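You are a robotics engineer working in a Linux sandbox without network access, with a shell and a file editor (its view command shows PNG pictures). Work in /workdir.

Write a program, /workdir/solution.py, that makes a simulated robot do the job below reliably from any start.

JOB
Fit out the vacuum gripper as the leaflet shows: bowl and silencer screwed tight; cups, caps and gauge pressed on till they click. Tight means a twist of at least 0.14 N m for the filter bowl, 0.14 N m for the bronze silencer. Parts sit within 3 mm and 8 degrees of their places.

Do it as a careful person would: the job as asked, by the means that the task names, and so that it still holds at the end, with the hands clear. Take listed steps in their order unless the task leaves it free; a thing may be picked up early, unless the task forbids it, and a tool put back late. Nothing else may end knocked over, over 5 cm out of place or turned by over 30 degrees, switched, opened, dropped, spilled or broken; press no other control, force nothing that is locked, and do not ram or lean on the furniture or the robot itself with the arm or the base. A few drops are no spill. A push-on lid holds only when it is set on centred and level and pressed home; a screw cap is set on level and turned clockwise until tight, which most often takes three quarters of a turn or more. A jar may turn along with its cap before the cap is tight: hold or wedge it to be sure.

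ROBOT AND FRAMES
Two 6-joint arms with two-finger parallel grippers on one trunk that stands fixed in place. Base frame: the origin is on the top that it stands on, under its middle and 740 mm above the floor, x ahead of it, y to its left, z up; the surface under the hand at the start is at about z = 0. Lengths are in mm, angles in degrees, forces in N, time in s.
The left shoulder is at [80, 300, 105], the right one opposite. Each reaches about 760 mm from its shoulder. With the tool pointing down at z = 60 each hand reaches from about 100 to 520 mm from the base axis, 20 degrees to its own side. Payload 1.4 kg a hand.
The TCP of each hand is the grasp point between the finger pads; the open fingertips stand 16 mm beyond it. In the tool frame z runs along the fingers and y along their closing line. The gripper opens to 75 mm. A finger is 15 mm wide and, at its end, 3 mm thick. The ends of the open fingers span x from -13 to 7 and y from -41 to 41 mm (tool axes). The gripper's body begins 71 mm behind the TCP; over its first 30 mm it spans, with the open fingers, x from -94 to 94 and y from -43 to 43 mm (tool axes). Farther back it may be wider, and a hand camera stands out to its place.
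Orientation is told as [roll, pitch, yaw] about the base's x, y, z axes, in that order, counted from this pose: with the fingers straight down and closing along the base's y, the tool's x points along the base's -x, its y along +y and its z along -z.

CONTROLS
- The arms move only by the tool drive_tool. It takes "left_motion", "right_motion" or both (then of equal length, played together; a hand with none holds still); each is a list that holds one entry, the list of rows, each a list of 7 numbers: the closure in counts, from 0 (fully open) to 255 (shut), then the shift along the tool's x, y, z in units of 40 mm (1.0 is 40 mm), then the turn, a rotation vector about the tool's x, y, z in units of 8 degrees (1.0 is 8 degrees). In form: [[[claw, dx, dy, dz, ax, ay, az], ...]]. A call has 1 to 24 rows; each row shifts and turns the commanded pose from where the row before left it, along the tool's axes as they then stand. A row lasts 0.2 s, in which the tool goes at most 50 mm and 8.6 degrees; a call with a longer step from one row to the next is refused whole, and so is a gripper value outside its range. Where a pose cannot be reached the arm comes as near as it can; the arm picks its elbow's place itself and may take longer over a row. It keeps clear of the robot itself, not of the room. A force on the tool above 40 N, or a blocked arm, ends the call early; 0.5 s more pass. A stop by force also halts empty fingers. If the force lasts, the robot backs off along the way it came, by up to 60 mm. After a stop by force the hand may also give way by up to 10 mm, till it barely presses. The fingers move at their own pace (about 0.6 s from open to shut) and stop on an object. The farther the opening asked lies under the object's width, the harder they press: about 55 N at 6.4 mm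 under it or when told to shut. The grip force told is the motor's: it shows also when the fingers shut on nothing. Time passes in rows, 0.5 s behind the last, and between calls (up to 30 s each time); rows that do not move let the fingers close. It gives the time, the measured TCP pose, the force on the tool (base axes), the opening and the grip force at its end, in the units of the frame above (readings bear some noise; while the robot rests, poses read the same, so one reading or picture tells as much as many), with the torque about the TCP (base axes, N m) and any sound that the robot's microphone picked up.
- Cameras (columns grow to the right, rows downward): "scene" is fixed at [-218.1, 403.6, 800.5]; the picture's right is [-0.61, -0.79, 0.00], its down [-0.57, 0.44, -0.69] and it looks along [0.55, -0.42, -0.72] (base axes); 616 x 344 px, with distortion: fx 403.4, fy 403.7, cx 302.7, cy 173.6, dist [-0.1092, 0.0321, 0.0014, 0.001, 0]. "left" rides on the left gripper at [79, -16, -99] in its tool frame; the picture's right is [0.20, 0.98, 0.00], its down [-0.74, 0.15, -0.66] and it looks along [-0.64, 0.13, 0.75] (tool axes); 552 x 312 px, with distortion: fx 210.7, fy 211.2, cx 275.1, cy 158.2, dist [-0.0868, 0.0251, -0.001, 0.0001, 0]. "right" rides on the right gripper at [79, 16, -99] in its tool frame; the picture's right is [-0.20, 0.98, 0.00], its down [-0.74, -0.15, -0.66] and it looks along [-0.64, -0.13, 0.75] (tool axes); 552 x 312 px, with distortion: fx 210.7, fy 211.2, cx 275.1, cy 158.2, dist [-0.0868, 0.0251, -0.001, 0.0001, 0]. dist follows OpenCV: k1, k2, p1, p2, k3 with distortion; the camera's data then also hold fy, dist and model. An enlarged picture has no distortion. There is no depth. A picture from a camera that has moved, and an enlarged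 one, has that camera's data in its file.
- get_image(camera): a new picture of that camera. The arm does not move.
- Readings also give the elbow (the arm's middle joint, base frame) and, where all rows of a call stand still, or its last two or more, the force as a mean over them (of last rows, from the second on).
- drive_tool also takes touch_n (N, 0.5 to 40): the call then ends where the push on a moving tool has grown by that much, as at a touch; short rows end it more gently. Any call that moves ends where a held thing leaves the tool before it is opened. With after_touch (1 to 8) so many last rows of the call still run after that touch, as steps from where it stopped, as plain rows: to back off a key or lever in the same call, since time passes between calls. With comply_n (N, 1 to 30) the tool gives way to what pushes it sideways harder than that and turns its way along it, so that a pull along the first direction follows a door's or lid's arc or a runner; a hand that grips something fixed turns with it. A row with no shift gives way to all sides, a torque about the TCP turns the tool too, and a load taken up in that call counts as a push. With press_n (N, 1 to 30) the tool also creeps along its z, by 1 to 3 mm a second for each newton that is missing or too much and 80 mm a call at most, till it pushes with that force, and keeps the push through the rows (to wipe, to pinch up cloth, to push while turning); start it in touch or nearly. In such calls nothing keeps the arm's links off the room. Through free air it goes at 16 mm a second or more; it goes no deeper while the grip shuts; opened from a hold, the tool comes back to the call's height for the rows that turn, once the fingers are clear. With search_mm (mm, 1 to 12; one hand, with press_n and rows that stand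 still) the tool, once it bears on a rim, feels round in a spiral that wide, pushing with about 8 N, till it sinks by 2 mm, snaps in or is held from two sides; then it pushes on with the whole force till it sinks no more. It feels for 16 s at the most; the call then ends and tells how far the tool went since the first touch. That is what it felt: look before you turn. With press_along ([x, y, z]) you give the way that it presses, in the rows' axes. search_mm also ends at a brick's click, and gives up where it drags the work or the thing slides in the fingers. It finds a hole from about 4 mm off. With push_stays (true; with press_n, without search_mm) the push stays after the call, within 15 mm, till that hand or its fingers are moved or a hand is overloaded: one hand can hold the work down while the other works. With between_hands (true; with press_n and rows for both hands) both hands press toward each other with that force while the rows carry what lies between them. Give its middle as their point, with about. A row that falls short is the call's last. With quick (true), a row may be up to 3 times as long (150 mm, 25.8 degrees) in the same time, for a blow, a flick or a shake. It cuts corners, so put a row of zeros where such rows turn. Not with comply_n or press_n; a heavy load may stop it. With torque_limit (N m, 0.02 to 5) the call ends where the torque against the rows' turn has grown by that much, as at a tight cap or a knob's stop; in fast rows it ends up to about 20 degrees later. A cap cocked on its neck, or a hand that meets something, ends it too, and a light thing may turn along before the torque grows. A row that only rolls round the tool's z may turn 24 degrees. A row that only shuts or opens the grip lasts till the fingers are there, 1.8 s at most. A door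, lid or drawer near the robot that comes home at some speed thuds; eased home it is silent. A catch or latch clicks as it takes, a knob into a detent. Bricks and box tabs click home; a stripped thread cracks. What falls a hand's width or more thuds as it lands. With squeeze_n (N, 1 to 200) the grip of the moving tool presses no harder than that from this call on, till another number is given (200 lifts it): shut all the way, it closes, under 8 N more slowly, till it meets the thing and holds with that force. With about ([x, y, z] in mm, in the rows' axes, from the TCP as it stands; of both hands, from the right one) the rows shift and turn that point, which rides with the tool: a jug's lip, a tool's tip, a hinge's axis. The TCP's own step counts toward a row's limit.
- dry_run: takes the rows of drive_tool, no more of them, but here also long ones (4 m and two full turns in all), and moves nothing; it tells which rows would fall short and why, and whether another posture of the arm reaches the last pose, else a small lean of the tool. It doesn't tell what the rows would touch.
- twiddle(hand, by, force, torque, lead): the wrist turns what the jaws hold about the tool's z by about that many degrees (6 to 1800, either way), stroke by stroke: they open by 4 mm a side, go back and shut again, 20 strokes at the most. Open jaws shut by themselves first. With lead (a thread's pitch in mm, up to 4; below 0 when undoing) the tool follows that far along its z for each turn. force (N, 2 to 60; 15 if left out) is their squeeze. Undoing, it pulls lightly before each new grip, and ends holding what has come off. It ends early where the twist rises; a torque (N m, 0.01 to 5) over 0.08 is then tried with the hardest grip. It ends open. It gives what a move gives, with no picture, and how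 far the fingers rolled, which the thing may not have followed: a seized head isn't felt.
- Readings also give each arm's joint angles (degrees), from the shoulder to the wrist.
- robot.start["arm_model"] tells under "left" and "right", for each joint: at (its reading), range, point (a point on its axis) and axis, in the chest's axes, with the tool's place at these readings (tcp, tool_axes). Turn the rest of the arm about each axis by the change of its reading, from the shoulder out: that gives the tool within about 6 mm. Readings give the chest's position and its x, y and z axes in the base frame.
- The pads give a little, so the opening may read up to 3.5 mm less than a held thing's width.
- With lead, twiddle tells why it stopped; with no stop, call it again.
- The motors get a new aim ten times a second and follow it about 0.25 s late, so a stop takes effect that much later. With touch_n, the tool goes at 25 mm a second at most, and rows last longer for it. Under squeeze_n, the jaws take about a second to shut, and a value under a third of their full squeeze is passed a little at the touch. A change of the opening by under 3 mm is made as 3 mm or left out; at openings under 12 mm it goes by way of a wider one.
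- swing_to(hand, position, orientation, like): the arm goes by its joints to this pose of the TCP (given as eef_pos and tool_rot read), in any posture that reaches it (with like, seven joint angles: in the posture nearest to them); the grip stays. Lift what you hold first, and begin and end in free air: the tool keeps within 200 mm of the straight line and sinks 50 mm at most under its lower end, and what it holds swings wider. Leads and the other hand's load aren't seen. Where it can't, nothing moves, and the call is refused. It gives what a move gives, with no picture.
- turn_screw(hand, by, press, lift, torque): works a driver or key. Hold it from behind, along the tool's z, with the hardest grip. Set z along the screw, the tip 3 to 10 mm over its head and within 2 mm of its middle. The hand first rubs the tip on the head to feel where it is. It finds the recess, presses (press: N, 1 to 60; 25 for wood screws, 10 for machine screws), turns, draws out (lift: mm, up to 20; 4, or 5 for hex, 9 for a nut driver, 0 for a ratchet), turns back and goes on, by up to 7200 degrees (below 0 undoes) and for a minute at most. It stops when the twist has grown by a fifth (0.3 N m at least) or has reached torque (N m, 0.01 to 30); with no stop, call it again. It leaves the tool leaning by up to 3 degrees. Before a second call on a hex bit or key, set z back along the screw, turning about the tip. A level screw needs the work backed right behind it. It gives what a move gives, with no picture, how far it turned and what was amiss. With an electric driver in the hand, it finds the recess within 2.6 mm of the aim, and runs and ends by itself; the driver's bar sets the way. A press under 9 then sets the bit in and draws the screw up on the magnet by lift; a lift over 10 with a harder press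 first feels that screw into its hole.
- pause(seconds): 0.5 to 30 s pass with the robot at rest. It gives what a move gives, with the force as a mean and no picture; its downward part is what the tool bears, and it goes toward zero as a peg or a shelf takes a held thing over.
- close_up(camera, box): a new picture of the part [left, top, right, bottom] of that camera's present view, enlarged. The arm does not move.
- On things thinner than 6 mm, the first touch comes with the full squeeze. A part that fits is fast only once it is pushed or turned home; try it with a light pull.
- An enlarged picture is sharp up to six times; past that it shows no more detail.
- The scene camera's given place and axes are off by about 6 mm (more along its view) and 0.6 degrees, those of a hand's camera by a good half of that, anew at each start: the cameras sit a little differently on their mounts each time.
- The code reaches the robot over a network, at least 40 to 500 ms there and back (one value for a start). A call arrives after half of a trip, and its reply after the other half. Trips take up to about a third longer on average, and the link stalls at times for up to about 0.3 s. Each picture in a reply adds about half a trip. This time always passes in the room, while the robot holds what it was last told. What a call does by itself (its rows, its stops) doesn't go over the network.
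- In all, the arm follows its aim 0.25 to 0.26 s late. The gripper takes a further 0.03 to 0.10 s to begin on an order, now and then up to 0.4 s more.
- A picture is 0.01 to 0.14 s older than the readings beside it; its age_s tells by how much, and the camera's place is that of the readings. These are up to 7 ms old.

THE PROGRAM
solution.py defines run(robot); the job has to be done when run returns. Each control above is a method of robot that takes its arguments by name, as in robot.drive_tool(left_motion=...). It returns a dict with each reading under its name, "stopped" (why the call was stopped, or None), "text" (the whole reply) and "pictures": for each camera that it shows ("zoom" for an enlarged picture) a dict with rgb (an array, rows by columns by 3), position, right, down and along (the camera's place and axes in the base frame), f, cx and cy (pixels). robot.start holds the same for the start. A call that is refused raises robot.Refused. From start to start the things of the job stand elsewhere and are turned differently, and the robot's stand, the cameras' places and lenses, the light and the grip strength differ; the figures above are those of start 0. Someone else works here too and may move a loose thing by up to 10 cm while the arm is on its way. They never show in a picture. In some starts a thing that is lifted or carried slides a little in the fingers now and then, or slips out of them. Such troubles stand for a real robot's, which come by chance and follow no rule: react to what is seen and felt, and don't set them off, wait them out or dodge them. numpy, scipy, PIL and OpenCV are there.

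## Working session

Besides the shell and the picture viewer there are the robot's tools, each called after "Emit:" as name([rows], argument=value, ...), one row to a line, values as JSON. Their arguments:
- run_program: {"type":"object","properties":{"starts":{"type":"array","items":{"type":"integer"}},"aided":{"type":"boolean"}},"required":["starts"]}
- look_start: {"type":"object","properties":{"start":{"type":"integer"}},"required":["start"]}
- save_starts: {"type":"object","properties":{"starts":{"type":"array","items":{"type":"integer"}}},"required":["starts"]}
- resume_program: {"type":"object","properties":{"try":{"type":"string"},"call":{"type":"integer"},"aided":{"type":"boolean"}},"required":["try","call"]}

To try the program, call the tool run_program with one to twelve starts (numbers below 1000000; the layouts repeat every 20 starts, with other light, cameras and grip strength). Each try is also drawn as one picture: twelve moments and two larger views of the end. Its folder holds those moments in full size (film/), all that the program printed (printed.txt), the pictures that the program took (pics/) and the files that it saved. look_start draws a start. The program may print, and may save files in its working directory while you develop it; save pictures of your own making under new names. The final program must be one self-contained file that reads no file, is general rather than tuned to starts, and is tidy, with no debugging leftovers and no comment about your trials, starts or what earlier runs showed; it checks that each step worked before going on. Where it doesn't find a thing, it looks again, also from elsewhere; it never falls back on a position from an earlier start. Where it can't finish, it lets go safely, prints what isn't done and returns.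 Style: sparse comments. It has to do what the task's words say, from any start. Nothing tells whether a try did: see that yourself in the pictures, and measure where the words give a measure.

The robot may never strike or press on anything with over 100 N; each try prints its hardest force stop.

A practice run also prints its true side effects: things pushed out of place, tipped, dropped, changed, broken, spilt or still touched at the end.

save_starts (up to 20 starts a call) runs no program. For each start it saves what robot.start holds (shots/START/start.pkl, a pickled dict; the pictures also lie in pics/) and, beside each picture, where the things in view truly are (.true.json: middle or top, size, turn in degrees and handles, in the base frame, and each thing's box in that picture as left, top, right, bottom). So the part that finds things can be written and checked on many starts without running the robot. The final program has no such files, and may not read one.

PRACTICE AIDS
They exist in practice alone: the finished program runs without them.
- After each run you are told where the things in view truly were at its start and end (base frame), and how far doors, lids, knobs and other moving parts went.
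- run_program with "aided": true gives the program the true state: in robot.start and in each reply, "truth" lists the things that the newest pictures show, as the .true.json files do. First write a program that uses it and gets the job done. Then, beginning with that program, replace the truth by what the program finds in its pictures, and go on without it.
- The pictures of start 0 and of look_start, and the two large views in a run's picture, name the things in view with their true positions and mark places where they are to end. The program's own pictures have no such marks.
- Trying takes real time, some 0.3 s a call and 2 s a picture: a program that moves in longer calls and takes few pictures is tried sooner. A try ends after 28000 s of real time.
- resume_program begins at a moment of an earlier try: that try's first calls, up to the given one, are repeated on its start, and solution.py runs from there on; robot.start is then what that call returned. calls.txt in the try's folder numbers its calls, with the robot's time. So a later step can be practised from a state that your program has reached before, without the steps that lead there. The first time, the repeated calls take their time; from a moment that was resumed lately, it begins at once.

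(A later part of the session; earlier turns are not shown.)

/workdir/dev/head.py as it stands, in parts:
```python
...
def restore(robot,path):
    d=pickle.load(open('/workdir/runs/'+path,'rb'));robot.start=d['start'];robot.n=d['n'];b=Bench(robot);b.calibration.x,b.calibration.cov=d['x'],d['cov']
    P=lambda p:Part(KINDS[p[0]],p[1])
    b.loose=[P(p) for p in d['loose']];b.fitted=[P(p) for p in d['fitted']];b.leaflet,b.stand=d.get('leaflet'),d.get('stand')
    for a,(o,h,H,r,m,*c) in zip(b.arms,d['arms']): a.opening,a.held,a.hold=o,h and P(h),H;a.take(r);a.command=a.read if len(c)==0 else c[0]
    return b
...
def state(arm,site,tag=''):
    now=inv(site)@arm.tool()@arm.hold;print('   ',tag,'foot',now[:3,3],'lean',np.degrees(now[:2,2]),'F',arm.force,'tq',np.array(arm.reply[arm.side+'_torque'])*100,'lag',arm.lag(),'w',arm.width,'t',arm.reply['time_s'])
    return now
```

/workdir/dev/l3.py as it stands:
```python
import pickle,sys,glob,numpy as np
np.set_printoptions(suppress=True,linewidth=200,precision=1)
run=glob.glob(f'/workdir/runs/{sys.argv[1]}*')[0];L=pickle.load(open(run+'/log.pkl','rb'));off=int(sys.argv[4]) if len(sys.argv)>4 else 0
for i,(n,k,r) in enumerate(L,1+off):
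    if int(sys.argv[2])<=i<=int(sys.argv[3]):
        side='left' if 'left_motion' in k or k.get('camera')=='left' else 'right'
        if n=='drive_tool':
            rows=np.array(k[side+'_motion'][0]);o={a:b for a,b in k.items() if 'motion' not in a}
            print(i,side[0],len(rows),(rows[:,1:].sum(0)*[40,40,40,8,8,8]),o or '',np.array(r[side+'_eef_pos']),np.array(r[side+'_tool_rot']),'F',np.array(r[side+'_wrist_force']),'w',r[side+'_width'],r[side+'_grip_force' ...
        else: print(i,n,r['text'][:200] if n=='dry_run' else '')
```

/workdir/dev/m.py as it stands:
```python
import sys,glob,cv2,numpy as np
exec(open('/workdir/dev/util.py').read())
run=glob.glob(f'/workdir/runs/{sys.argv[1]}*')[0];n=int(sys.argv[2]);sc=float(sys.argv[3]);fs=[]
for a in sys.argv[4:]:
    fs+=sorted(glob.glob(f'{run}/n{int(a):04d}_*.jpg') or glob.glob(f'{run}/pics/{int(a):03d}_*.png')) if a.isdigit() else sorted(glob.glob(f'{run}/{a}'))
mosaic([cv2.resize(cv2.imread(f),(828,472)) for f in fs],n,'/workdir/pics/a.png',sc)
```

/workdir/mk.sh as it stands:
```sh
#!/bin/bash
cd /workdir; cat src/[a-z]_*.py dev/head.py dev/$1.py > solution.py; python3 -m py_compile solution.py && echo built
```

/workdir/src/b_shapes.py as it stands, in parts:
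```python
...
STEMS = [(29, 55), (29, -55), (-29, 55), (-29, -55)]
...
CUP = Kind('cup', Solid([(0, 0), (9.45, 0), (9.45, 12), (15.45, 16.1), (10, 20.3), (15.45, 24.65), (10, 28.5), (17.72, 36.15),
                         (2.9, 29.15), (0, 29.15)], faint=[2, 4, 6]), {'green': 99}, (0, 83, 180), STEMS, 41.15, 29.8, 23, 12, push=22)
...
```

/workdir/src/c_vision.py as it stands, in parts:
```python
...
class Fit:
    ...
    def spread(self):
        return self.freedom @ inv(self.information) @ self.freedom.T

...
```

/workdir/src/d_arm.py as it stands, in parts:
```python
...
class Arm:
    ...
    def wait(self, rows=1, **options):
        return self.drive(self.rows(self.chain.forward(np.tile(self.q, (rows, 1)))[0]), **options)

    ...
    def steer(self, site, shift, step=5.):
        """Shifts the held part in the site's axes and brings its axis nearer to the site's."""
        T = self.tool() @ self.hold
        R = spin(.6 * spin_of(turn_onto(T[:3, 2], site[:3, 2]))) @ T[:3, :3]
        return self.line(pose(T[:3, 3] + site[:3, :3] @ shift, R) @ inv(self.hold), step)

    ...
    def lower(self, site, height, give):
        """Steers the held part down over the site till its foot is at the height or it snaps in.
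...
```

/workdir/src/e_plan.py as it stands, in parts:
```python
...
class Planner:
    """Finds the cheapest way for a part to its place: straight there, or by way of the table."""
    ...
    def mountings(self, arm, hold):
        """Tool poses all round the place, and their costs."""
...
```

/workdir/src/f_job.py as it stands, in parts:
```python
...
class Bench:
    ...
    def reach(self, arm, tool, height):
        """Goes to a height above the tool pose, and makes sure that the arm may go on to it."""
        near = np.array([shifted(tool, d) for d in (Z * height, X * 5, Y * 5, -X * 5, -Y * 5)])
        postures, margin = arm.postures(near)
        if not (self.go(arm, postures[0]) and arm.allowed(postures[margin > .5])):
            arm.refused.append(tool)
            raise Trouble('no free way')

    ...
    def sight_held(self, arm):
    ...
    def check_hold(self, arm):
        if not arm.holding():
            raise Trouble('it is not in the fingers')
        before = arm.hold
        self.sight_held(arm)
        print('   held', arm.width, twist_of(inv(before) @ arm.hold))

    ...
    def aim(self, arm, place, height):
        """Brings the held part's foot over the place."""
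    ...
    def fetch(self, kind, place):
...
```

```bash
cd /workdir; cat runs/023_start67/log.txt | cut -c1-220; python3 dev/l3.py 023_start67 755 780 742 | cut -c1-200; python3 dev/m.py 023_start67 2 .8 'n*_held.jpg'
```

```text
cup plan 17.5 left tilt 21 at [468.7 201.1  17.1] 742
      [746] loose 0.91 210 [-0.1  3.6 -1.5  0.   0.1 -0. ]
      [749] loose 0.84 249 [-0.5 -0.9  1.6 -0.1 -0.   0. ]
      [755] held 0.70 147 [ 0.2 -0.6 -0.1 -1.4  0.5 -0.5]
   held 26.0 [ 0.2 -0.6 -0.1 -1.4  0.5 -0.5]
      [759] held 0.82 172 [-0.3 -0.1  0.1 -0.2  0.1 -0.1]
   held 26.0 [-0.3 -0.1  0.1 -0.2  0.1 -0.1]
      [760] manifold 0.75 906 [-0.6 -1.5  0.7 -0.2 -0.2  0. ]
      [762] manifold 0.70 881 [-1.4 -1.2 -0.2 -0.1 -0.2  0. ]
      [764] manifold 0.72 926 [-0.7 -1.3 -0.1 -0.1 -0.2 -0. ]
    aimed foot [-0.5 -0.2 45.6] lean [0.3 0. ] F [-0.6  1.6 -1. ] tq [ 0.  0. -4.] lag [ 0.2  1.4 -3. ] w 26.0 t 1032.4
False
    lowered foot [-0.3 -1.  40.1] lean [-0.4  0.3] F [0.  0.7 0.7] tq [-1.  1. -3.] lag [-0.  -0.2  6.3] w 26.0 t 1038.5
saved w at call 771 t 1038.5
      [772] held 0.82 175 [-0.1  0.   0.1 -0.1  0.1 -0. ]
    soft foot [ 0.6 -0.5 40.3] lean [-0.4  0.4] F [ 1.4 -3.1  2.5] tq [7. 2. 2.] lag [0.9 0.2 6.4] w 25.7 t 1040.7
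    soft foot [ 1.4 -0.2 38.9] lean [-0.5  0.4] F [-4.9  4.1 -1.3] tq [ 1. -1. -1.] lag [1.6 0.5 5. ] w 27.0 t 1042.6
      [775] held 0.86 184 [-0.8  0.5 -0.   0.8  1.1  0.3]
    seen foot [ 1.3  0.7 38.8] lean [-0.4 -0.9] F [-4.9  4.1 -1.3] tq [ 1. -1. -1.] lag [1.6 0.5 5. ] w 27.0 t 1042.6
    down foot [ 1.7  0.2 38.9] lean [-0.8 -0.3] F [-3.   2.9  1.2] tq [-3.  0.  5.] lag [ 1.7 -0.1  7.9] w 27.5 t 1046.3
    down foot [ 1.9 -0.7 38.9] lean [-0.8 -0.2] F [-2.5  3.8  0.2] tq [-3. -4. -1.] lag [ 1.7 -1.  10.8] w 27.5 t 1047.3
    down foot [ 2.6 -0.8 38.9] lean [-0.2  0.4] F [ 5.1 -4.2  7.3] tq [ 8. -1.  0.] lag [ 2.6 -0.9 13.9] w 27.5 t 1049.5
      [779] held 0.78 181 [-2.   0.1  0.1  0.5  2.8  0.2]
    seen foot [ 1.4  0.8 39. ] lean [ 1.3 -2. ] F [ 5.1 -4.2  7.3] tq [ 8. -1.  0.] lag [ 2.6 -0.9 13.9] w 27.5 t 1049.5
755 close_up 
756 dry_run every row is in reach
757 l 13 [-142.9 -247.7  -43.7   12.7   -3.6   39. ]  [417.4 -42.9 129.8] [  1.5 -19.9 -52.6] F [ 5.5 -4.8  4.4] w 26.0 8.3  
758 dry_run every row is in reach
759 close_up 
760 close_up 
761 l 4 [ 1.9 -3.6  9.4 -0.  -0.   0. ]  [414.7 -46.4 114.1] [  1.3 -19.3 -52.7] F [ 2.5 -2.3  1.2] w 26.2 7.7  
762 close_up 
763 l 2 [-1.3 -0.  -3.7 -0.2 -0.3  0.1]  [414.3 -46.7 116.6] [  1.4 -19.5 -52.7] F [ 0.2  0.3 -0.5] w 26.0 8.2  
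764 close_up 
765 l 2 [-0.7  0.5 -1.2 -0.1 -0.2  0. ]  [414.7 -46.7 119.5] [  1.4 -19.7 -52.7] F [-0.6  1.6 -1. ] w 26.0 8.3  
766 l 2 [ 0.8  0.2  2.4 -0.1 -0.1  0. ]  [415.5 -47.3 116.3] [  1.6 -19.8 -52.8] F [-3.7  4.  -2.3] w 26.0 8.3  
767 l 2 [ 1.3 -0.   2.2 -0.  -0.   0. ]  [415.4 -47.  114.6] [  1.6 -19.7 -52.7] F [ 1.6 -2.3  1.1] w 26.0 8.1  
768 l 2 [ 1.1 -0.1  2.3 -0.  -0.1  0. ]  [414.9 -47.3 114.4] [  1.7 -20.  -52.8] F [ 3.3 -2.2  2.1] w 26.0 7.8  
769 l 2 [ 1.1  0.3  2.2  0.   0.1 -0. ]  [414.9 -47.2 114.3] [  1.7 -20.2 -52.8] F [ 1.7 -2.4  1.8] w 26.0 8.3  
770 l 2 [ 0.7 -0.1  2.3  0.   0.2 -0. ]  [414.9 -47.  114.2] [  1.7 -20.4 -52.8] F [ 1.9 -2.3  4. ] w 26.0 7.9  
771 l 2 [ 0.7 -0.1  2.3  0.   0.3 -0. ]  [414.6 -47.4 113.9] [  1.8 -20.4 -52.9] F [0.  0.7 0.7] w 26.0 8.1  
772 close_up 
773 l 1 [ 0. -0. -0.  0. -0.  0.] {'squeeze_n': 1} [415.5 -47.  114. ] [  1.8 -20.5 -52.8] F [ 1.4 -3.1  2.5] w 25.7 6.7  
774 l 5 [ 0.  0. -0.  0. -0.  0.]  [416.2 -46.7 112.6] [  1.9 -20.6 -52.6] F [-4.9  4.1 -1.3] w 27.0 4.7  
775 close_up 
776 l 2 [ 1.2  0.1  2.8  0.5 -0.3 -0.2]  [416.4 -47.  112.5] [  1.9 -21.3 -52.6] F [-3.   2.9  1.2] w 27.5 5.3  
777 l 2 [ 1.   0.1  2.8  0.5  0.1 -0.2]  [416.6 -47.8 112.5] [  1.7 -21.4 -52.5] F [-2.5  3.8  0.2] w 27.5 5.1  
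778 l 2 [ 1.   0.1  2.8  0.4  0.2 -0.2]  [417.6 -47.6 112.6] [  0.8 -21.5 -52.1] F [ 5.1 -4.2  7.3] w 27.5 5.0  
779 close_up 
```

View /workdir/pics/a.png

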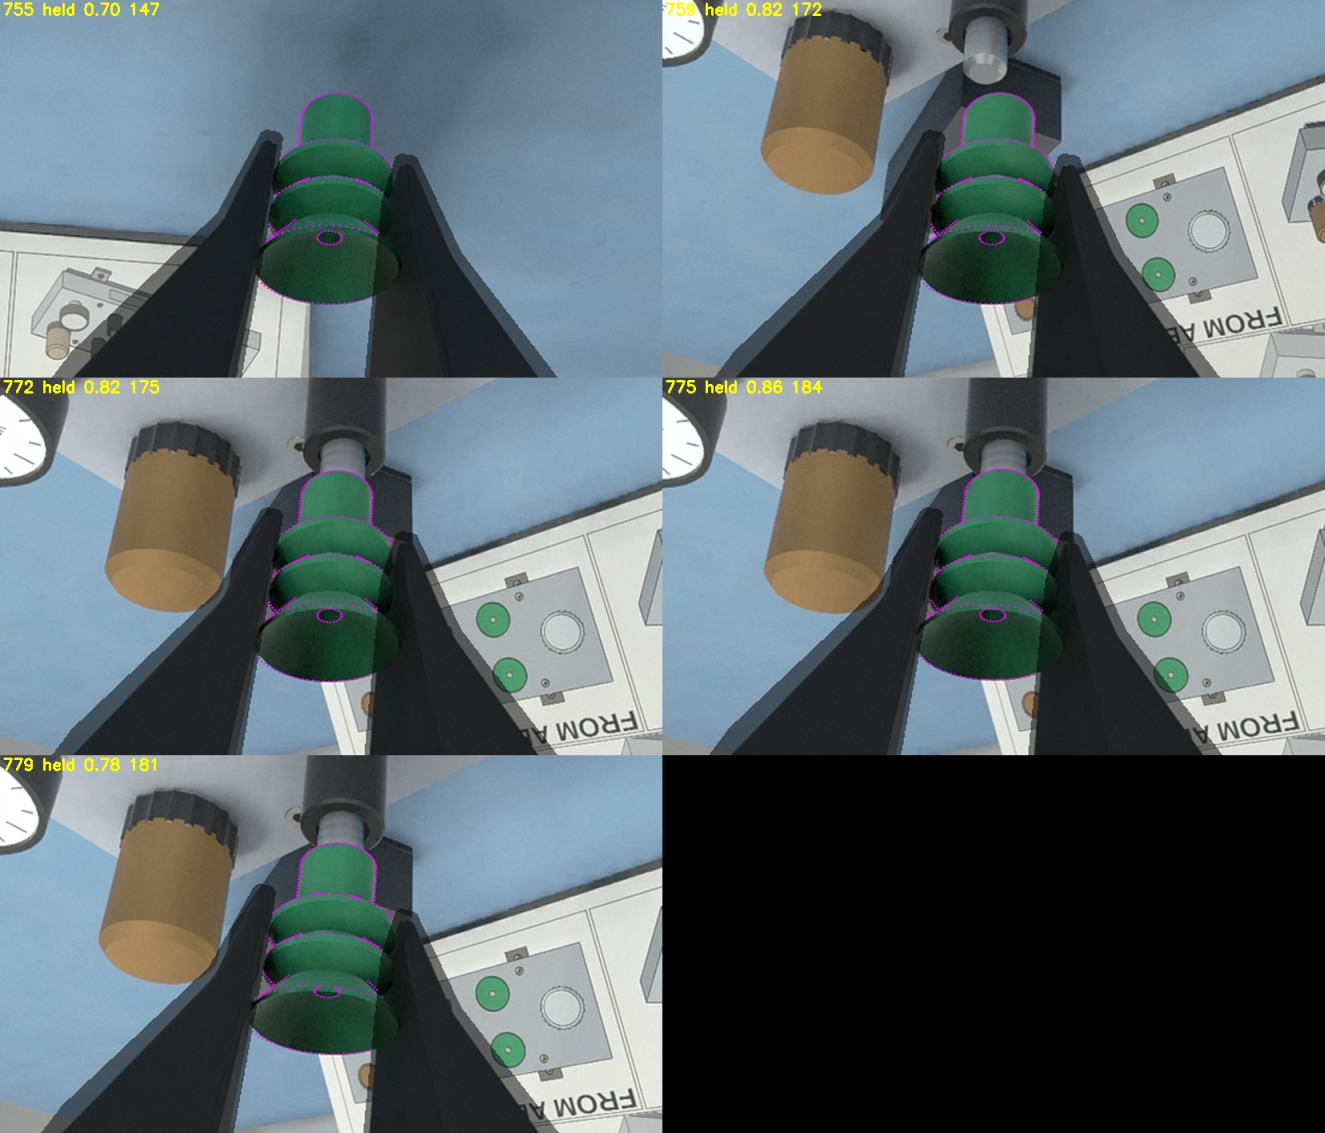

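```bash
cd /workdir; cat > dev/x14.py <<'E'
def main(robot):
    b=restore(robot,'021_start67/state_12.pkl');place=np.array(STEMS[1]);kind=CUP
    arm=b.fetch(CUP,place)
    cost, tools = Planner(b, arm.held, place).mountings(arm, arm.hold)
    b.reach(arm, tools[cost.argmin()], kind.clear - kind.seat + 12)
    arm.snapped=False;b.check_hold(arm)
    site=b.aim(arm,place,kind.entry+3.5);state(arm,site,'aimed')
    print(arm.lower(site,kind.entry-5,8));state(arm,site,'lowered')
    for o in (32,36,40):
        arm.spread(o);state(arm,site,f'open {o}')
        arm.wait(3);state(arm,site,'soft');b.sight_held(arm);state(arm,site,'seen')
    arm.steer(site,-Z*6);state(arm,site,'down')
    arm.spread(0,squeeze_n=12);arm.wait(3);state(arm,site,'shut')
    b.sight_held(arm);state(arm,site,'seen')
E
./mk.sh x14
```

```text
built
```

Emit:
resume_program(try="021_start67", call=742)

```text
start 67: the program ran to its end; ended at 1052 s after 43 calls; force stops 0; side effects: head cup is still touched; picture: runs/024_start67/film.png
truly, at the start (base frame, mm): spacer sleeve middle [288.0, -116.0, 13.0], turned 127.0 degrees; spacer sleeve middle [491.0, 145.0, 13.0], turned 138.0 degrees; spacer sleeve middle [200.0, 4.0, 13.0], turned -5.0 degrees; spacer sleeve middle [515.0, 28.0, 13.0], turned -67.0 degrees; filter element middle [511.0, -58.0, 13.0], turned -18.0 degrees; ejector cartridge middle [487.0, -249.0, 22.0], turned -62.0 degrees; suction cup middle [464.0, 216.0, 18.0], turned 6.0 degrees; suction cup middle [290.0, 279.0, 18.0], turned 12.0 degrees; suction cup middle [191.0, 75.0, 18.0], turned 103.0 degrees; suction cup middle [336.0, 184.0, 18.0], turned 47.0 degrees; blanking cap middle [201.0, -247.0, 9.0], turned 151.0 degrees; blanking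 cap middle [196.0, -83.0, 9.0], turned -137.0 degrees; filter bowl middle [349.0, -190.0, 22.0], turned -127.0 degrees; bronze silencer middle [437.0, -351.0, 16.0], turned -3.0 degrees; vacuum gauge middle [518.0, -173.0, 38.0], turned -65.0 degrees; parts stand middle [508.0, -151.0, 17.0], turned -65.0 degrees
truly, at the end (base frame, mm): spacer sleeve middle [414.0, -55.0, 63.0], turned 147.0 degrees; spacer sleeve middle [356.0, 55.0, 63.0], turned 127.0 degrees; spacer sleeve middle [413.0, 55.0, 63.0], turned 26.0 degrees; spacer sleeve middle [356.0, -55.0, 63.0], turned -74.0 degrees; filter element middle [385.0, 118.0, 69.0], turned 0.0 degrees; suction cup middle [413.0, -55.0, 96.0], turned -31.0 degrees; suction cup middle [414.0, 55.0, 93.0], turned 121.0 degrees; blanking cap middle [356.0, 0.0, 59.0], turned -131.0 degrees; blanking cap middle [414.0, 0.0, 59.0], turned -48.0 degrees; filter bowl middle [385.0, 118.0, 68.0], turned 92.0 degrees; bronze silencer middle [413.0, -115.0, 69.0], turned -102.0 degrees; vacuum gauge middle [355.0, -115.0, 61.0], turned -85.0 degrees; parts stand middle [508.0, -151.0, 17.0], turned -65.0 degrees; gripper leaflet middle [664.0, 0.0, 133.0], turned -90.0 degrees
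done calls 785 t 1051.5 cpu 10
```

```bash
cd /workdir; sed -n '/aimed/,$p' runs/024_start67/log.txt | cut -c1-220; python3 dev/m.py 024_start67 3 .55 'n*_held.jpg'
```

```text
    aimed foot [ 0.3 -0.1 46.1] lean [-0.   0.1] F [-2.1  3.5 -2.8] tq [-1.  1. -5.] lag [ 1.2  2.  -4.2] w 25.3 t 1032.5
False
    lowered foot [ 0.1 -0.4 40.1] lean [-0.4  0.3] F [-1.9  2.5 -0.9] tq [ 3.  1. -1.] lag [0.3 0.8 4.5] w 25.3 t 1038.6
    open 32 foot [ 0.1 -0.3 38.1] lean [-0.2  0.1] F [-0.8  2.1 -0.6] tq [-1.  1. -2.] lag [0.4 0.8 2.5] w 32.5 t 1039.6
    soft foot [ 0.1 -0.3 38.1] lean [-0.2  0.1] F [-1.9  2.2 -0.4] tq [-1.  1. -3.] lag [0.4 0.8 2.5] w 32.5 t 1040.9
      [775] held 0.72 169 [-0.1  1.4 -1.5  2.1 -1.6  0.8]
    seen foot [ 0.9  0.9 36.5] lean [-2.8 -0.5] F [-1.9  2.2 -0.4] tq [-1.  1. -3.] lag [0.4 0.8 2.5] w 32.5 t 1040.9
    open 36 foot [ 0.8  0.7 36.5] lean [-2.8 -0.6] F [-1.9  1.7 -0.4] tq [-4. -1. -1.] lag [0.2 0.6 2.5] w 36.5 t 1043.0
    soft foot [ 0.8  0.8 36.5] lean [-2.9 -0.6] F [-2.   1.6 -0.7] tq [-4.  4.  3.] lag [0.2 0.6 2.5] w 36.5 t 1044.2
      [778] held 0.87 236 [-1.  -1.  -6.2 -2.2  2.  -0.9]
    seen foot [-0.3  0.7 30.3] lean [ 0.1 -0.2] F [-2.   1.6 -0.7] tq [-4.  4.  3.] lag [0.2 0.6 2.5] w 36.5 t 1044.2
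    open 40 foot [ 0.2  0.4 25.2] lean [ 0.3 -0.4] F [ 2.4 -2.1  1.3] tq [ 3. -2. -4.] lag [ 0.9  0.2 -2.5] w 39.5 t 1045.8
    soft foot [ 0.1  0.4 25. ] lean [ 0.3 -0.4] F [ 1.7 -0.9  0.9] tq [ 1.  2. -1.] lag [ 0.8  0.2 -2.7] w 39.5 t 1047.0
      [781] held 0.89 242 [-0.3  0.   5.3 -0.3 -0.4 -0.1]
    seen foot [-0.1  0.6 30.3] lean [0.2 0.1] F [ 1.7 -0.9  0.9] tq [ 1.  2. -1.] lag [ 0.8  0.2 -2.7] w 39.5 t 1047.0
    down foot [-1.4  1.  23.1] lean [ 0.4 -0.1] F [ 2.1 -2.3  1.4] tq [ 0.  4. -3.] lag [-0.3  0.5 -3.9] w 39.5 t 1049.0
    shut foot [-1.   2.4 24.2] lean [ 0.3 -0.3] F [-0.2  0.5  0.3] tq [4. 3. 1.] lag [-0.   1.8 -2.8] w 32.8 t 1051.5
      [785] held 0.89 200 [ 1.4 -1.1  7.   0.4 -1.   0.1]
    seen foot [-0.6  0.7 31.2] lean [-0.7  0.1] F [-0.2  0.5  0.3] tq [4. 3. 1.] lag [-0.   1.8 -2.8] w 32.8 t 1051.5
```

View /workdir/pics/a.png

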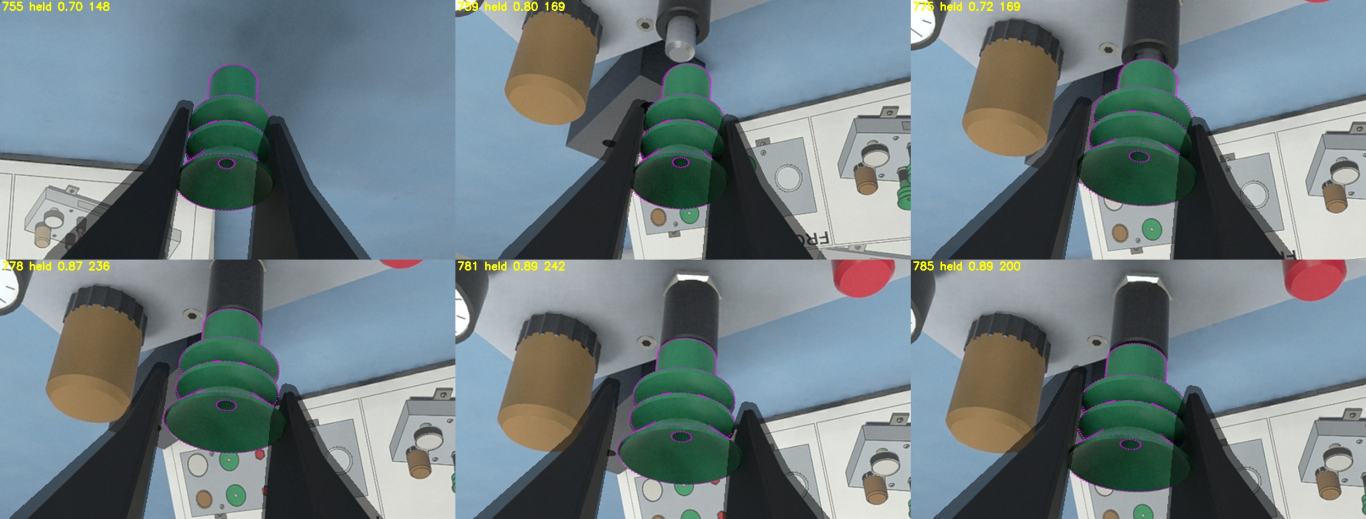

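```bash
cd /workdir; grep -B12 -A12 "not home" runs/021_start69/log.txt | cut -c1-200; echo ======; grep -B4 -A6 "cap: it is no" runs/021_start66/log.txt | cut -c1-200; echo =====; grep -B4 -A8 "sleeve: no room" runs/021_start62/log.txt | cut -c1-200;
```

```text
   result [ 0.4 -1.  -1.2 -0.   0.3 -0. ]
saved 13 at call 1151 t 1503.9
cup: it cannot be grasped 1151
cup plan 37.5 left tilt 47 at [150.8  67.1  15.6] 1153
   cup opening 0
   held 26.7 [-0.2 -0.6 -1.4 -0.6  0.6  0.5]
   held 33.0 [ 0.4  0.3  0.8  0.8 -0.5 -0.6]
   blocked [ 3.6 -0.2 40.3]
   held 33.1 [ 3.6  0.3  0.4  0.7 -4.5 -0.5]
      [1202] drive_tool: heard: snap
    home foot [ 2.1  1.4 27. ] lean [-1.9 -0.4] F [-7.1  0.6 13.2] tq [33. 17.  7.] lag [-3.3  5.3 41.3] w 32.5 t 1570.1
   result [ 0.1 -0.4  2.6  0.3  0.3 -0. ]
cup: it is not home 1207
cup plan 12.7 left tilt 14 at [346.3   7.   96.5] 1209
   cup opening 0
   held 33.4 [ 3.6 -2.  -1.7 -1.7 -5.4 -0.4]
   held 33.4 [ 1.4 -0.9 -2.1 -1.6 -1.2 -0.3]
      [1228] drive_tool: heard: pop
      [1243] drive_tool: heard: snap
    home foot [-1.   0.4 28.8] lean [-0.7  0.7] F [ 0.3 -1.6 13.2] tq [59. 26.  4.] lag [-6.8  5.8 25.1] w 32.7 t 1621.1
   result [ 0.7 -0.7 -0.3 -0.2  0.5 -0. ]
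saved 14 at call 1248 t 1625.1
cup plan 37.0 left tilt 47 at [194.9  47.6  15.6] 1254
   cup opening 31
      [1267] drive_tool: stopped in row 1 (left hand): the held thing left the tool; the commanded pose is now the measured one
   held 30.2 [ 0.6 -0.4 -1.5 -0.1 -0.3  0.1]
   held 32.2 [ 0.1  0.2  0.6  0.6 -0.2 -0.4]
   blocked [ 4.7  0.  40.5]
   held 32.9 [ 2.6  0.3  0.2  0.8 -3.7 -0.5]
      [1306] drive_tool: heard: snap
    home foot [ 1.6  1.6 25.6] lean [-1.4 -0.2] F [-7.5  2.1 13.1] tq [32.  8.  8.] lag [-0.2  3.4 61. ] w 32.3 t 1706.1
   result [-0.2 -0.3  2.7  0.2  0.2 -0. ]
cup: it is not home 1311
cup plan 12.1 right tilt 14 at [ 348.1 -103.    96.6] 1313
   cup opening 31
      [1325] drive_tool: heard: pop
   held 33.3 [ 3.5  1.2 -1.7  1.4 -2.7  0.4]
   held 33.3 [ 0.   0.1  0.3 -0.2 -2.1  0. ]
      [1348] drive_tool: heard: snap
    home foot [ 1.   0.7 27.5] lean [-1.  -0.6] F [-0.9  0.  14.6] tq [-23.   5.   0.] lag [ 2.   3.6 35.1] w 32.5 t 1760.7
   result [ 0.4 -0.2 -0.4 -0.   0.2 -0. ]
saved 15 at call 1353 t 1765.1
======
missing []
saved 0 at call 101 t 160.8
cap plan 13.1 right tilt 7 at [ 263.6 -400.9    9. ] 101
      [108] loose 0.34 56 [ 8.8  5.1  0.6  0.  -0.   0. ]
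cap: it is no longer where it was 108
cap plan 13.5 right tilt 7 at [ 200.2 -196.1    9. ] 112
      [116] loose 0.00 0 [0. 0. 0. 0. 0. 0.]
   held 14.5 [ 0.4  0.4  0.7  1.2 -0.2  0.1]
   held 14.5 [-0.   0.1 -0.   0.2  0.1  0. ]
      [144] drive_tool: heard: snap
    home foot [-0.3  1.   3.6] lean [-0.8 -0.6] F [1.7 0.4 8.2] tq [-3.  9.  1.] lag [-2.   1.9 19.7] w 14.5 t 212.8
=====
    home foot [0.  1.1 3.4] lean [-0.3 -0.1] F [-0.1  0.2  1.8] tq [ 3. 10.  0.] lag [1.1 3.7 4.6] w 17.2 t 1113.7
   result [ 0.2  0.5 -1.4  0.  -0.1 -0. ]
saved 9 at call 797 t 1117.5
sleeve plan 17.9 left tilt 21 at [543.1  52.3  12.8] 797
sleeve: no room for that grasp 803
sleeve plan 22.3 left tilt 28 at [546.5  48.1  11.8] 807
   held 17.6 [-0.8  0.1  0.2 -0.3  0.1 -0.1]
   held 17.6 [ 0.  -0.   0.  -0.  -0.2 -0. ]
    home foot [ 0.8 -0.1  3.5] lean [0.  0.1] F [-1.6  1.4 -0.4] tq [-2. -2.  2.] lag [ 1.5 -2.2  0.9] w 17.6 t 1169.2
   result [-0.1 -0.9 -1.3 -0.2  0.1  0. ]
saved 10 at call 844 t 1173.0
sleeve: it cannot be grasped 844
sleeve plan 18.2 left tilt 21 at [261.5 300.1  12.8] 888
```

```bash
cd /workdir; for s in 60 62 64 65 66 67 68 69 70 71 73; do echo "== $s"; sed '/^cup plan/,$d' runs/021_start$s/log.txt | grep -E "blocked|left the tool|\] (held|loose|manifold|placed) |missing \[.+\]|set down|heard: [^s]|stopped" | cut -c1-150; done
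```

```text
== 60
      [254] drive_tool: stopped in row 3 (right hand): the torque grew by the amount asked; the commanded pose is now the measured one
   set down 31.3 [ 316.1 -500.     2.7] 10 302
   blocked [ 1.5 -0.4  9.4]
   blocked [ 0.1 -0.  10.3]
   blocked [0.8 1.  9.6]
   blocked [ 0.1 -0.5  9.4]
   blocked [ 0.4  0.3 10.3]
      [469] drive_tool: stopped in row 22 (right hand): the torque grew by the amount asked; the commanded pose is now the measured one
      [555] loose 0.00 0 [0. 0. 0. 0. 0. 0.]
   set down 24.7 [120.  20.   0.] 0 657
== 62
      [8] manifold 0.54 722 [  3.1 -11.1   8.   -2.    1.9   0.3]
   set down 29.8 [160.   0.   0.] 0 246
      [342] drive_tool: stopped in row 3 (left hand): the torque grew by the amount asked; the commanded pose is now the measured one
   set down 79.8 [172.3 -81.1  15.7] 90 403
   set down 40.8 [140. -20.   0.] 0 430
   blocked [ 0.7  1.  11. ]
   blocked [ 0.6 -0.2 11.4]
   blocked [ 0.9  0.7 11.6]
   blocked [1.4 0.9 8.4]
   blocked [ 0.8 -0.3 11.6]
   blocked [ 0.2  0.8 11.3]
   blocked [ 0.6  0.1 10.8]
      [667] drive_tool: stopped in row 20 (right hand): the torque grew by the amount asked; the commanded pose is now the measured one
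      [675] manifold 0.40 209 [-0.7 -0.1 -0.4 -0.2  0.1  0.2]
      [680] loose 0.00 0 [0. 0. 0. 0. 0. 0.]
== 64
      [301] drive_tool: stopped in row 4 (right hand): the torque grew by the amount asked; the commanded pose is now the measured one
   set down 68.8 [ 377.2 -534.5   15.7] 90 361
   set down 27.9 [ 180. -520.    0.] 0 383
   blocked [ 0.1 -1.  10.1]
   blocked [ 0.9 -0.2  9.9]
      [458] manifold 0.54 381 [ 0.  -1.   0.7  0.1 -0.1 -0.1]
      [496] drive_tool: stopped in row 21 (right hand): the torque grew by the amount asked; the commanded pose is now the measured one
      [503] manifold 0.48 300 [-0.9 -0.6 -1.  -0.1  0.3  0. ]
== 65
      [8] manifold 0.55 712 [ 3.5  4.4  6.8 -4.7  1.8  3.4]
   set down 25.4 [120.   0.   0.] 0 165
   set down 32.4 [140.  60.   0.] 0 224
      [321] drive_tool: stopped in row 4 (left hand): the torque grew by the amount asked; the commanded pose is now the measured one
   set down 30.9 [ 356.3 -421.3    2.7] 10 379
   blocked [ 0.7  1.3 10.4]
   blocked [ 1.1 -1.1  8.9]
   blocked [ 0.2 -0.6 10.1]
   blocked [ 0.7 -0.8 10.4]
   blocked [ 0.  -0.5 10.3]
      [553] drive_tool: stopped in row 20 (right hand): the torque grew by the amount asked; the commanded pose is now the measured one
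      [564] manifold 0.50 362 [ 0.1 -1.8 -0.9  0.   0.3  0.1]
== 66
      [8] manifold 0.54 691 [  0.  -12.9   8.6  -0.1   0.4   0.1]
      [108] loose 0.34 56 [ 8.8  5.1  0.6  0.  -0.   0. ]
      [116] loose 0.00 0 [0. 0. 0. 0. 0. 0.]
   set down 35.1 [140.  20.   0.] 0 230
      [324] drive_tool: stopped in row 9 (left hand): the torque grew by the amount asked; the commanded pose is now the measured one
   set down 71.0 [ 357.2 -534.5   15.7] 90 383
   set down 30.4 [ 320. -420.    0.] 0 405
   blocked [ 1.2 -0.3 10.4]
   blocked [ 0.1 -1.7  9.1]
   blocked [ 0.7 -1.6  8.7]
   blocked [ 0.6 -1.   9.5]
   blocked [0.5 0.  9.8]
   blocked [ 0.6  0.5 10.5]
   blocked [ 0.9 -1.1 10.2]
      [580] manifold 0.54 391 [ 0.1 -0.2  0.8  0.1  0.1  0.1]
      [592] manifold 0.53 377 [-0.3  0.5  0.7  0.1  0.   0.2]
      [603] manifold 0.55 405 [ 0.5 -0.3  0.5  0.1 -0.  -0.1]
      [610] manifold 0.52 362 [ 0.3 -0.6  0.4  0.  -0.2 -0.1]
      [628] drive_tool: stopped in row 6 (right hand): the torque grew by the amount asked; the commanded pose is now the measured one
== 67
      [8] manifold 0.52 730 [-6.3  7.9 -9.1 -7.1 -1.2  1.5]
   blocked [-0.9 -0.1 22.9]
   set down 30.2 [120. -60.   0.] 0 203
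      [295] drive_tool: stopped in row 4 (left hand): the torque grew by the amount asked; the commanded pose is now the measured one
   set down 69.2 [ 367.7 -338.9   15.7] 90 350
   set down 30.6 [ 358.  -356.6    2.7] 10 372
   blocked [-0.6 -0.2  9.1]
      [478] drive_tool: stopped in row 21 (right hand): the torque grew by the amount asked; the commanded pose is now the measured one
   blocked [-0.3  0.9 38.7]
== 68
      [312] drive_tool: stopped in row 5 (right hand): the torque grew by the amount asked; the commanded pose is now the measured one
   set down 76.7 [ 381.1 -407.7   15.7] 90 362
   set down 32.0 [ 320. -440.    0.] 0 385
   blocked [ 0.1  0.9 11.5]
   blocked [ 0.1 -0.  10.9]
      [507] drive_tool: stopped in row 3 (right hand): the torque grew by the amount asked; the commanded pose is now the measured one
== 69
   set down 28.2 [120. -60.   0.] 0 199
      [303] drive_tool: stopped in row 3 (left hand): the torque grew by the amount asked; the commanded pose is now the measured one
   blocked [-0.6  1.   9.7]
      [369] held 0.54 140 [ 1.   0.4  0.9 -0.   0.5 -0. ]
   set down 70.5 [ 292.3 -461.1   15.7] 90 369
      [373] held 0.55 144 [-0.1 -0.   0.  -0.   0.4 -0. ]
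   set down 30.9 [ 336.6 -402.     2.7] 10 391
      [484] drive_tool: stopped in row 21 (right hand): the torque grew by the amount asked; the commanded pose is now the measured one
      [495] manifold 0.42 258 [-0.4 -1.3 -1.1 -0.2  0.3 -0.1]
   blocked [ 0.7 -0.6 38.7]
== 70
      [8] manifold 0.48 503 [ 0.1  1.9 -3.3 -4.8 -0.1  1. ]
   set down 24.3 [160.   0.   0.] 0 247
      [330] drive_tool: stopped in row 21 (left hand): the torque grew by the amount asked; the commanded pose is now the measured one
   set down 28.1 [ 320. -280.    0.] 0 387
      [467] drive_tool: stopped in row 21 (right hand): the torque grew by the amount asked; the commanded pose is now the measured one
      [474] manifold 0.53 393 [-0.2 -2.5 -1.9 -0.3  0.4  0.1]
== 71
missing ['cup']
   blocked [ 1.  -0.1 24.1]
   set down 26.7 [320. 380.   0.] 0 409
   blocked [-0.1 -1.8  9.6]
      [517] drive_tool: stopped in row 20 (left hand): the torque grew by the amount asked; the commanded pose is now the measured one
   set down 51.1 [ 416.1 -280.     2.7] 10 581
   blocked [ 0.2  0.6 10. ]
      [715] drive_tool: stopped in row 21 (right hand): the torque grew by the amount asked; the commanded pose is now the measured one
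   blocked [ 1.5  0.5 10.8]
      [898] loose 0.51 64 [-1.4 -0.1  1.1  0.  -0.   0. ]
== 73
      [8] manifold 0.55 776 [  3.9 -19.7  12.1   3.6   2.1   0.6]
   set down 33.4 [140. -20.   0.] 0 230
      [330] drive_tool: stopped in row 4 (left hand): the torque grew by the amount asked; the commanded pose is now the measured one
   set down 36.7 [ 296.2 -520.7    2.7] 10 386
      [475] drive_tool: stopped in row 4 (right hand): the torque grew by the amount asked; the commanded pose is now the measured one
```

```bash
cd /workdir; for s in 60 62 64 65 66 68; do echo "== $s"; awk '/^silencer plan/{buf=""} {buf=buf"\n"$0} /^saved 6/{print buf; exit}' runs/021_start$s/log.txt | grep -v "twist\|\] manifold" | cut -c1-130 | head -22; done
```

```text
== 60

silencer plan 11.8 right tilt 0 at [ 321.8 -500.4   22.5] 313
   held 30.8 [ 0.5 -0.6 -0.3 -1.4 -0.4  0. ]
   held 30.8 [-0.  -0.2 -0.1 -0.2  0.1  0. ]
   blocked [ 1.5 -0.4  9.4]
   held 30.8 [-0.5  0.2  0.4  0.4  0.1 -0. ]
   blocked [ 0.1 -0.  10.3]
   held 30.8 [ 0.8 -0.2 -0.5 -0.1 -0.5 -0. ]
   blocked [0.8 1.  9.6]
   held 30.8 [ 0.1 -0.1 -0.1  0.  -0.1 -0. ]
   blocked [ 0.1 -0.5  9.4]
   held 30.8 [-0.6  0.1  0.3  0.1  0.4  0. ]
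   blocked [ 0.4  0.3 10.3]
   held 30.8 [ 0.4 -0.1 -0.2 -0.1 -0.2 -0. ]
    stroke -225 total 225 foot [-1.6  1.4  4.1] lean [ 0.6 -1.3] F [0.1 0.2 4.5] tq [ -7. -12.   6.] lag [1.5 1.6 6. ] w 30.8 t 60
    stroke -235 total 460 foot [-1.5  0.2  2. ] lean [ 1.  -0.6] F [-0.3 -0.1  1.8] tq [ -1. -21.   0.] lag [ 4.   0.4 -0. ] w 31.
    stroke -235 total 695 foot [-1.3 -0.3  0.6] lean [ 1.1 -0.1] F [2.1 0.9 0.7] tq [ 1. -4.  6.] lag [3.8 1.2 0.4] w 30.8 t 653.8
    stroke -235 total 930 foot [-1.3 -0.8  0.3] lean [1.4 0.1] F [ 1.3 -0.1  1.8] tq [ -3. -27.   3.] lag [4.5 1.  1.6] w 30.6 t 6
      [469] drive_tool: stopped in row 22 (right hand): the torque grew by the amount asked; the commanded pose is now the measure
    stroke -235 total 1083 foot [-1.5 -0.5  0.2] lean [-0.2  1.2] F [-0.7  0.3  0.3] tq [-16.   4. -20.] lag [0. 0. 0.] w 30.4 t 6
    home foot [-2.6 -0.4  0.6] lean [-0.2  1.5] F [0.9 0.6 1.5] tq [-6. -2. 57.] lag [-0.3 -0.1 -0.3] w 30.6 t 703.1
   result [-0.1 -0.3  0.6 -0.3 -0.2  0. ]
== 62

silencer plan 22.9 right tilt 7 at [138.7 -21.1  22.5] 442
   held 30.9 [-0.9  1.   0.4  0.4  0.7  0. ]
   held 30.9 [ 0.2 -0.1 -0.  -0.1 -0.1 -0. ]
   blocked [ 0.7  1.  11. ]
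   held 30.9 [-0.4 -0.   0.6  0.1  0.3  0. ]
   blocked [ 0.6 -0.2 11.4]
   held 30.9 [-0.1 -0.1  0.1 -0.   0.1 -0. ]
   blocked [ 0.9  0.7 11.6]
   held 30.9 [-0.   0.   0.1  0.   0.1  0. ]
   blocked [1.4 0.9 8.4]
   held 30.9 [-3.2 -0.   0.9  0.4  8.7  0. ]
   blocked [ 0.8 -0.3 11.6]
   held 30.9 [ 0.2  0.1  0.3  0.1 -1.8  0. ]
   blocked [ 0.2  0.8 11.3]
   held 30.9 [ 1.4 -0.3 -0.6 -0.2 -0.5 -0. ]
   blocked [ 0.6  0.1 10.8]
   held 30.9 [-1.2  0.1  0.6  0.1  0.5  0. ]
    stroke -130 total 130 foot [1.7 1.9 6.8] lean [-0.6  0.1] F [-1.6  0.2  1.7] tq [-16.  32.   4.] lag [0.2 2.3 9.7] w 30.9 t 84
    stroke -200 total 330 foot [0.2 2.1 3.8] lean [-0.6  0.2] F [-1.9 -1.7  0.2] tq [-7. 29.  2.] lag [ 0.5 -1.3  2.4] w 30.5 t 86
    stroke -200 total 530 foot [0.3 1.1 2.3] lean [-0.2 -0.1] F [-1.4  0.3  0.3] tq [-4. -5.  4.] lag [ 0.8 -0.5  2.6] w 30.9 t 89
    stroke -205 total 735 foot [-0.5  1.   0.6] lean [ 0.3 -0.2] F [-2.3 -2.   0.2] tq [  3. -15.   7.] lag [2.1 0.  2.7] w 30.9 t
== 64

silencer plan 12.4 right tilt 0 at [ 182.1 -520.7   22.5] 395
   held 30.8 [-0.5  0.4  0.1 -0.6  0.8 -0. ]
   held 30.8 [-0.  -0.1 -0.2 -0.1  0.1  0. ]
   blocked [ 0.1 -1.  10.1]
   held 30.8 [ 0.5  0.  -0.2  0.1 -0.3 -0. ]
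   blocked [ 0.9 -0.2  9.9]
   held 30.8 [ 0.4 -0.  -0.1  0.  -0.2 -0. ]
    stroke -225 total 225 foot [0.2 2.  3.6] lean [ 0.1 -1.2] F [2.5 0.  4.7] tq [-4.  7.  2.] lag [-3.6  3.6  7.3] w 30.6 t 643.2
    stroke -235 total 460 foot [0.7 1.  3. ] lean [ 0.  -0.6] F [2.2 0.2 1.7] tq [-3. 13.  2.] lag [-2.5  0.2  0.8] w 31.0 t 667.9
    stroke -235 total 695 foot [0.4 1.3 1.5] lean [ 0.3 -0.5] F [4.9 1.2 2.6] tq [-10.   8.   6.] lag [-2.6  0.1  1.8] w 31.0 t 69
    stroke -235 total 930 foot [ 0.4  1.9 -0.9] lean [ 0.  -0.8] F [1.5 0.5 1.9] tq [  1. -20.   4.] lag [-2.9  0.8  0.8] w 30.6 t
      [496] drive_tool: stopped in row 21 (right hand): the torque grew by the amount asked; the commanded pose is now the measure
    stroke -235 total 1080 foot [ 0.2 -0.2 -1.4] lean [0.3 0.5] F [-2.3 -1.4  0.7] tq [  2.  -1. -19.] lag [0. 0. 0.] w 30.4 t 735
    home foot [ 0.1  2.  -1. ] lean [0.1 0.2] F [3.6 1.1 1.9] tq [-10.   7.  59.] lag [ 0.6 -0.3  0.1] w 30.4 t 739.5
   result [-0.9 -0.4  0.4 -0.3  0.3 -0. ]
saved 6 at call 504 t 743.4
== 65

silencer plan 13.1 right tilt 0 at [ 363.4 -419.9   22.5] 392
   held 30.4 [-0.2 -0.   0.  -0.5  0.4  0. ]
   held 30.4 [-1.1  0.1  0.6  0.   0.8  0. ]
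   blocked [ 0.7  1.3 10.4]
   held 30.4 [ 1.1 -0.3 -0.6 -0.  -0.7 -0. ]
   blocked [ 1.1 -1.1  8.9]
   held 30.4 [-1.   0.   0.6  0.1  0.7  0. ]
   blocked [ 0.2 -0.6 10.1]
   held 30.4 [-0.1 -0.1  0.1  0.   0.1  0. ]
   blocked [ 0.7 -0.8 10.4]
   held 30.4 [-0.  0. -0. -0. -0. -0.]
   blocked [ 0.  -0.5 10.3]
   held 30.4 [-0.1 -0.1  0.1  0.   0.1  0. ]
    stroke -230 total 230 foot [-1.2  1.3  4.8] lean [ 0.2 -0.2] F [1.  0.  2.9] tq [ 10. -36.   3.] lag [-0.9  2.1  3.4] w 30.4 t
    stroke -235 total 465 foot [-0.3 -0.3  4.1] lean [ 0.4 -0.1] F [1.2 0.6 1.3] tq [-13. -17.   3.] lag [1.5 1.7 0.4] w 30.4 t 78
    stroke -235 total 700 foot [-0.3 -1.1  2.4] lean [0.2 0.1] F [4.6 2.4 3.6] tq [-4. 27.  4.] lag [ 0.2  1.6 -0.3] w 30.7 t 812.
    stroke -235 total 935 foot [-1.  -0.6  0.6] lean [0.5 0.1] F [2.9 1.3 4.3] tq [-2.  4.  6.] lag [-1.6  2.6  0.1] w 31.0 t 836.
      [553] drive_tool: stopped in row 20 (right hand): the torque grew by the amount asked; the commanded pose is now the measure
    stroke -235 total 1074 foot [-0.3 -0.5  1. ] lean [-0.3  0.1] F [-3.3 -1.1 -0.9] tq [-20.  -3. -28.] lag [0. 0. 0.] w 31.0 t 8
    home foot [ 0.7 -1.1  0.6] lean [-0.7  0.5] F [-0.8 -1.1 -0.6] tq [  9. -13.  56.] lag [ 1.7 -0.6 -0.1] w 30.4 t 870.6
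   result [-0.6 -1.7  0.4  0.   0.2 -0. ]
== 66

silencer plan 14.3 right tilt 0 at [ 322.  -419.4   22.5] 417
   held 31.0 [-0.3  0.6  0.2 -0.5  0.5 -0. ]
   held 31.0 [-0.  -0.  -0.1 -0.1  0.1  0. ]
   blocked [ 1.2 -0.3 10.4]
   held 31.0 [ 1.5 -0.8 -0.9 -0.8 -0.8 -0. ]
   blocked [ 0.1 -1.7  9.1]
   held 31.0 [ 0.2 -0.1  0.1 -0.1 -0.5 -0. ]
   blocked [ 0.7 -1.6  8.7]
   held 31.0 [ 1.6 -0.2  0.2 -0.2 -3.3 -0.1]
   blocked [ 0.6 -1.   9.5]
   held 31.0 [-0.4  0.3  0.4  0.4  0.2 -0. ]
   blocked [0.5 0.  9.8]
   held 31.0 [-0.4  0.2  0.4  0.3  0.3 -0. ]
   blocked [ 0.6  0.5 10.5]
   held 31.0 [ 0.1 -0.  -0.   0.  -0.1 -0. ]
   blocked [ 0.9 -1.1 10.2]
   held 31.0 [ 0.4 -0.2 -0.3 -0.2 -0.2  0. ]
    stroke -230 total 230 foot [0.9 1.  3.6] lean [ 0.1 -0.4] F [1.  0.4 1.8] tq [ -8. -19.   5.] lag [1.9 2.2 1.9] w 30.7 t 763.1
    stroke -235 total 465 foot [0.1 2.7 2.4] lean [-0.2 -0.3] F [ 0.6 -0.8  1.6] tq [ -4. -17.   7.] lag [0.5 0.1 0.5] w 31.0 t 78
    stroke -235 total 700 foot [-0.1  1.4  0.1] lean [ 0.7 -0.8] F [ 3.4 -1.2  0.8] tq [-10.   9.   6.] lag [ 0.9  0.3 -1.3] w 31.
    stroke -105 total 805 foot [-0.3 -0.3 -0.1] lean [0.6 1.1] F [-7.3 -2.3  0.6] tq [-8. -2.  7.] lag [-0.7 -1.1  1.1] w 30.7 t 8
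== 68

silencer plan 16.3 right tilt 7 at [ 321.1 -439.9   22.5] 397
   held 31.0 [-0.  -0.4  0.6 -0.9  0.1 -0.1]
   held 31.0 [-1.4  0.2  0.7  0.1  0.8  0. ]
   blocked [ 0.1  0.9 11.5]
   held 31.0 [ 0.1  0.  -0.   0.  -0.   0. ]
   blocked [ 0.1 -0.  10.9]
   held 31.0 [ 0.9 -0.1 -0.5 -0.  -0.5 -0. ]
    stroke -155 total 155 foot [0.9 0.7 6.1] lean [-0.1 -0.2] F [-2.1  0.4  2. ] tq [ -5. -25.   8.] lag [4.  2.1 9.4] w 31.0 t 75
    stroke -230 total 385 foot [1.  1.6 4.8] lean [-0.1 -0.5] F [ 0.4 -0.4  0.6] tq [-6. -1.  4.] lag [ 7.  -0.7  2.6] w 30.6 t 78
    stroke -235 total 620 foot [0.7 0.4 3. ] lean [-0.4 -0.3] F [2.2 1.3 1. ] tq [-11.   5.   5.] lag [ 5.3 -0.8  1.9] w 30.5 t 80
    stroke -230 total 850 foot [ 0.3 -0.   2.6] lean [ 0.1 -0.3] F [1.3 0.3 1.6] tq [ -5. -10.   9.] lag [5.  0.1 2.7] w 31.0 t 83
    stroke -230 total 1080 foot [0.5 0.3 0.4] lean [0.4 0.2] F [-0.4 -0.5  0.8] tq [-6. 24. 23.] lag [ 5.8 -0.5  2. ] w 30.5 t 858
      [507] drive_tool: stopped in row 3 (right hand): the torque grew by the amount asked; the commanded pose is now the measured
    stroke -235 total 1093 foot [ 0.3  0.2 -0.1] lean [-0.6  0. ] F [ 0.9  1.  -0.7] tq [ -3.  -4. -15.] lag [0. 0. 0.] w 30.8 t 8
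    home foot [0.2 3.  0.8] lean [-0.9  0.1] F [2.5 0.4 0.2] tq [ 4.  4. 43.] lag [-0.4  1.4 -0.2] w 30.4 t 884.8
   result [ 0.1 -0.4  0.9  0.   0.2 -0. ]
saved 6 at call 518 t 889.3
```

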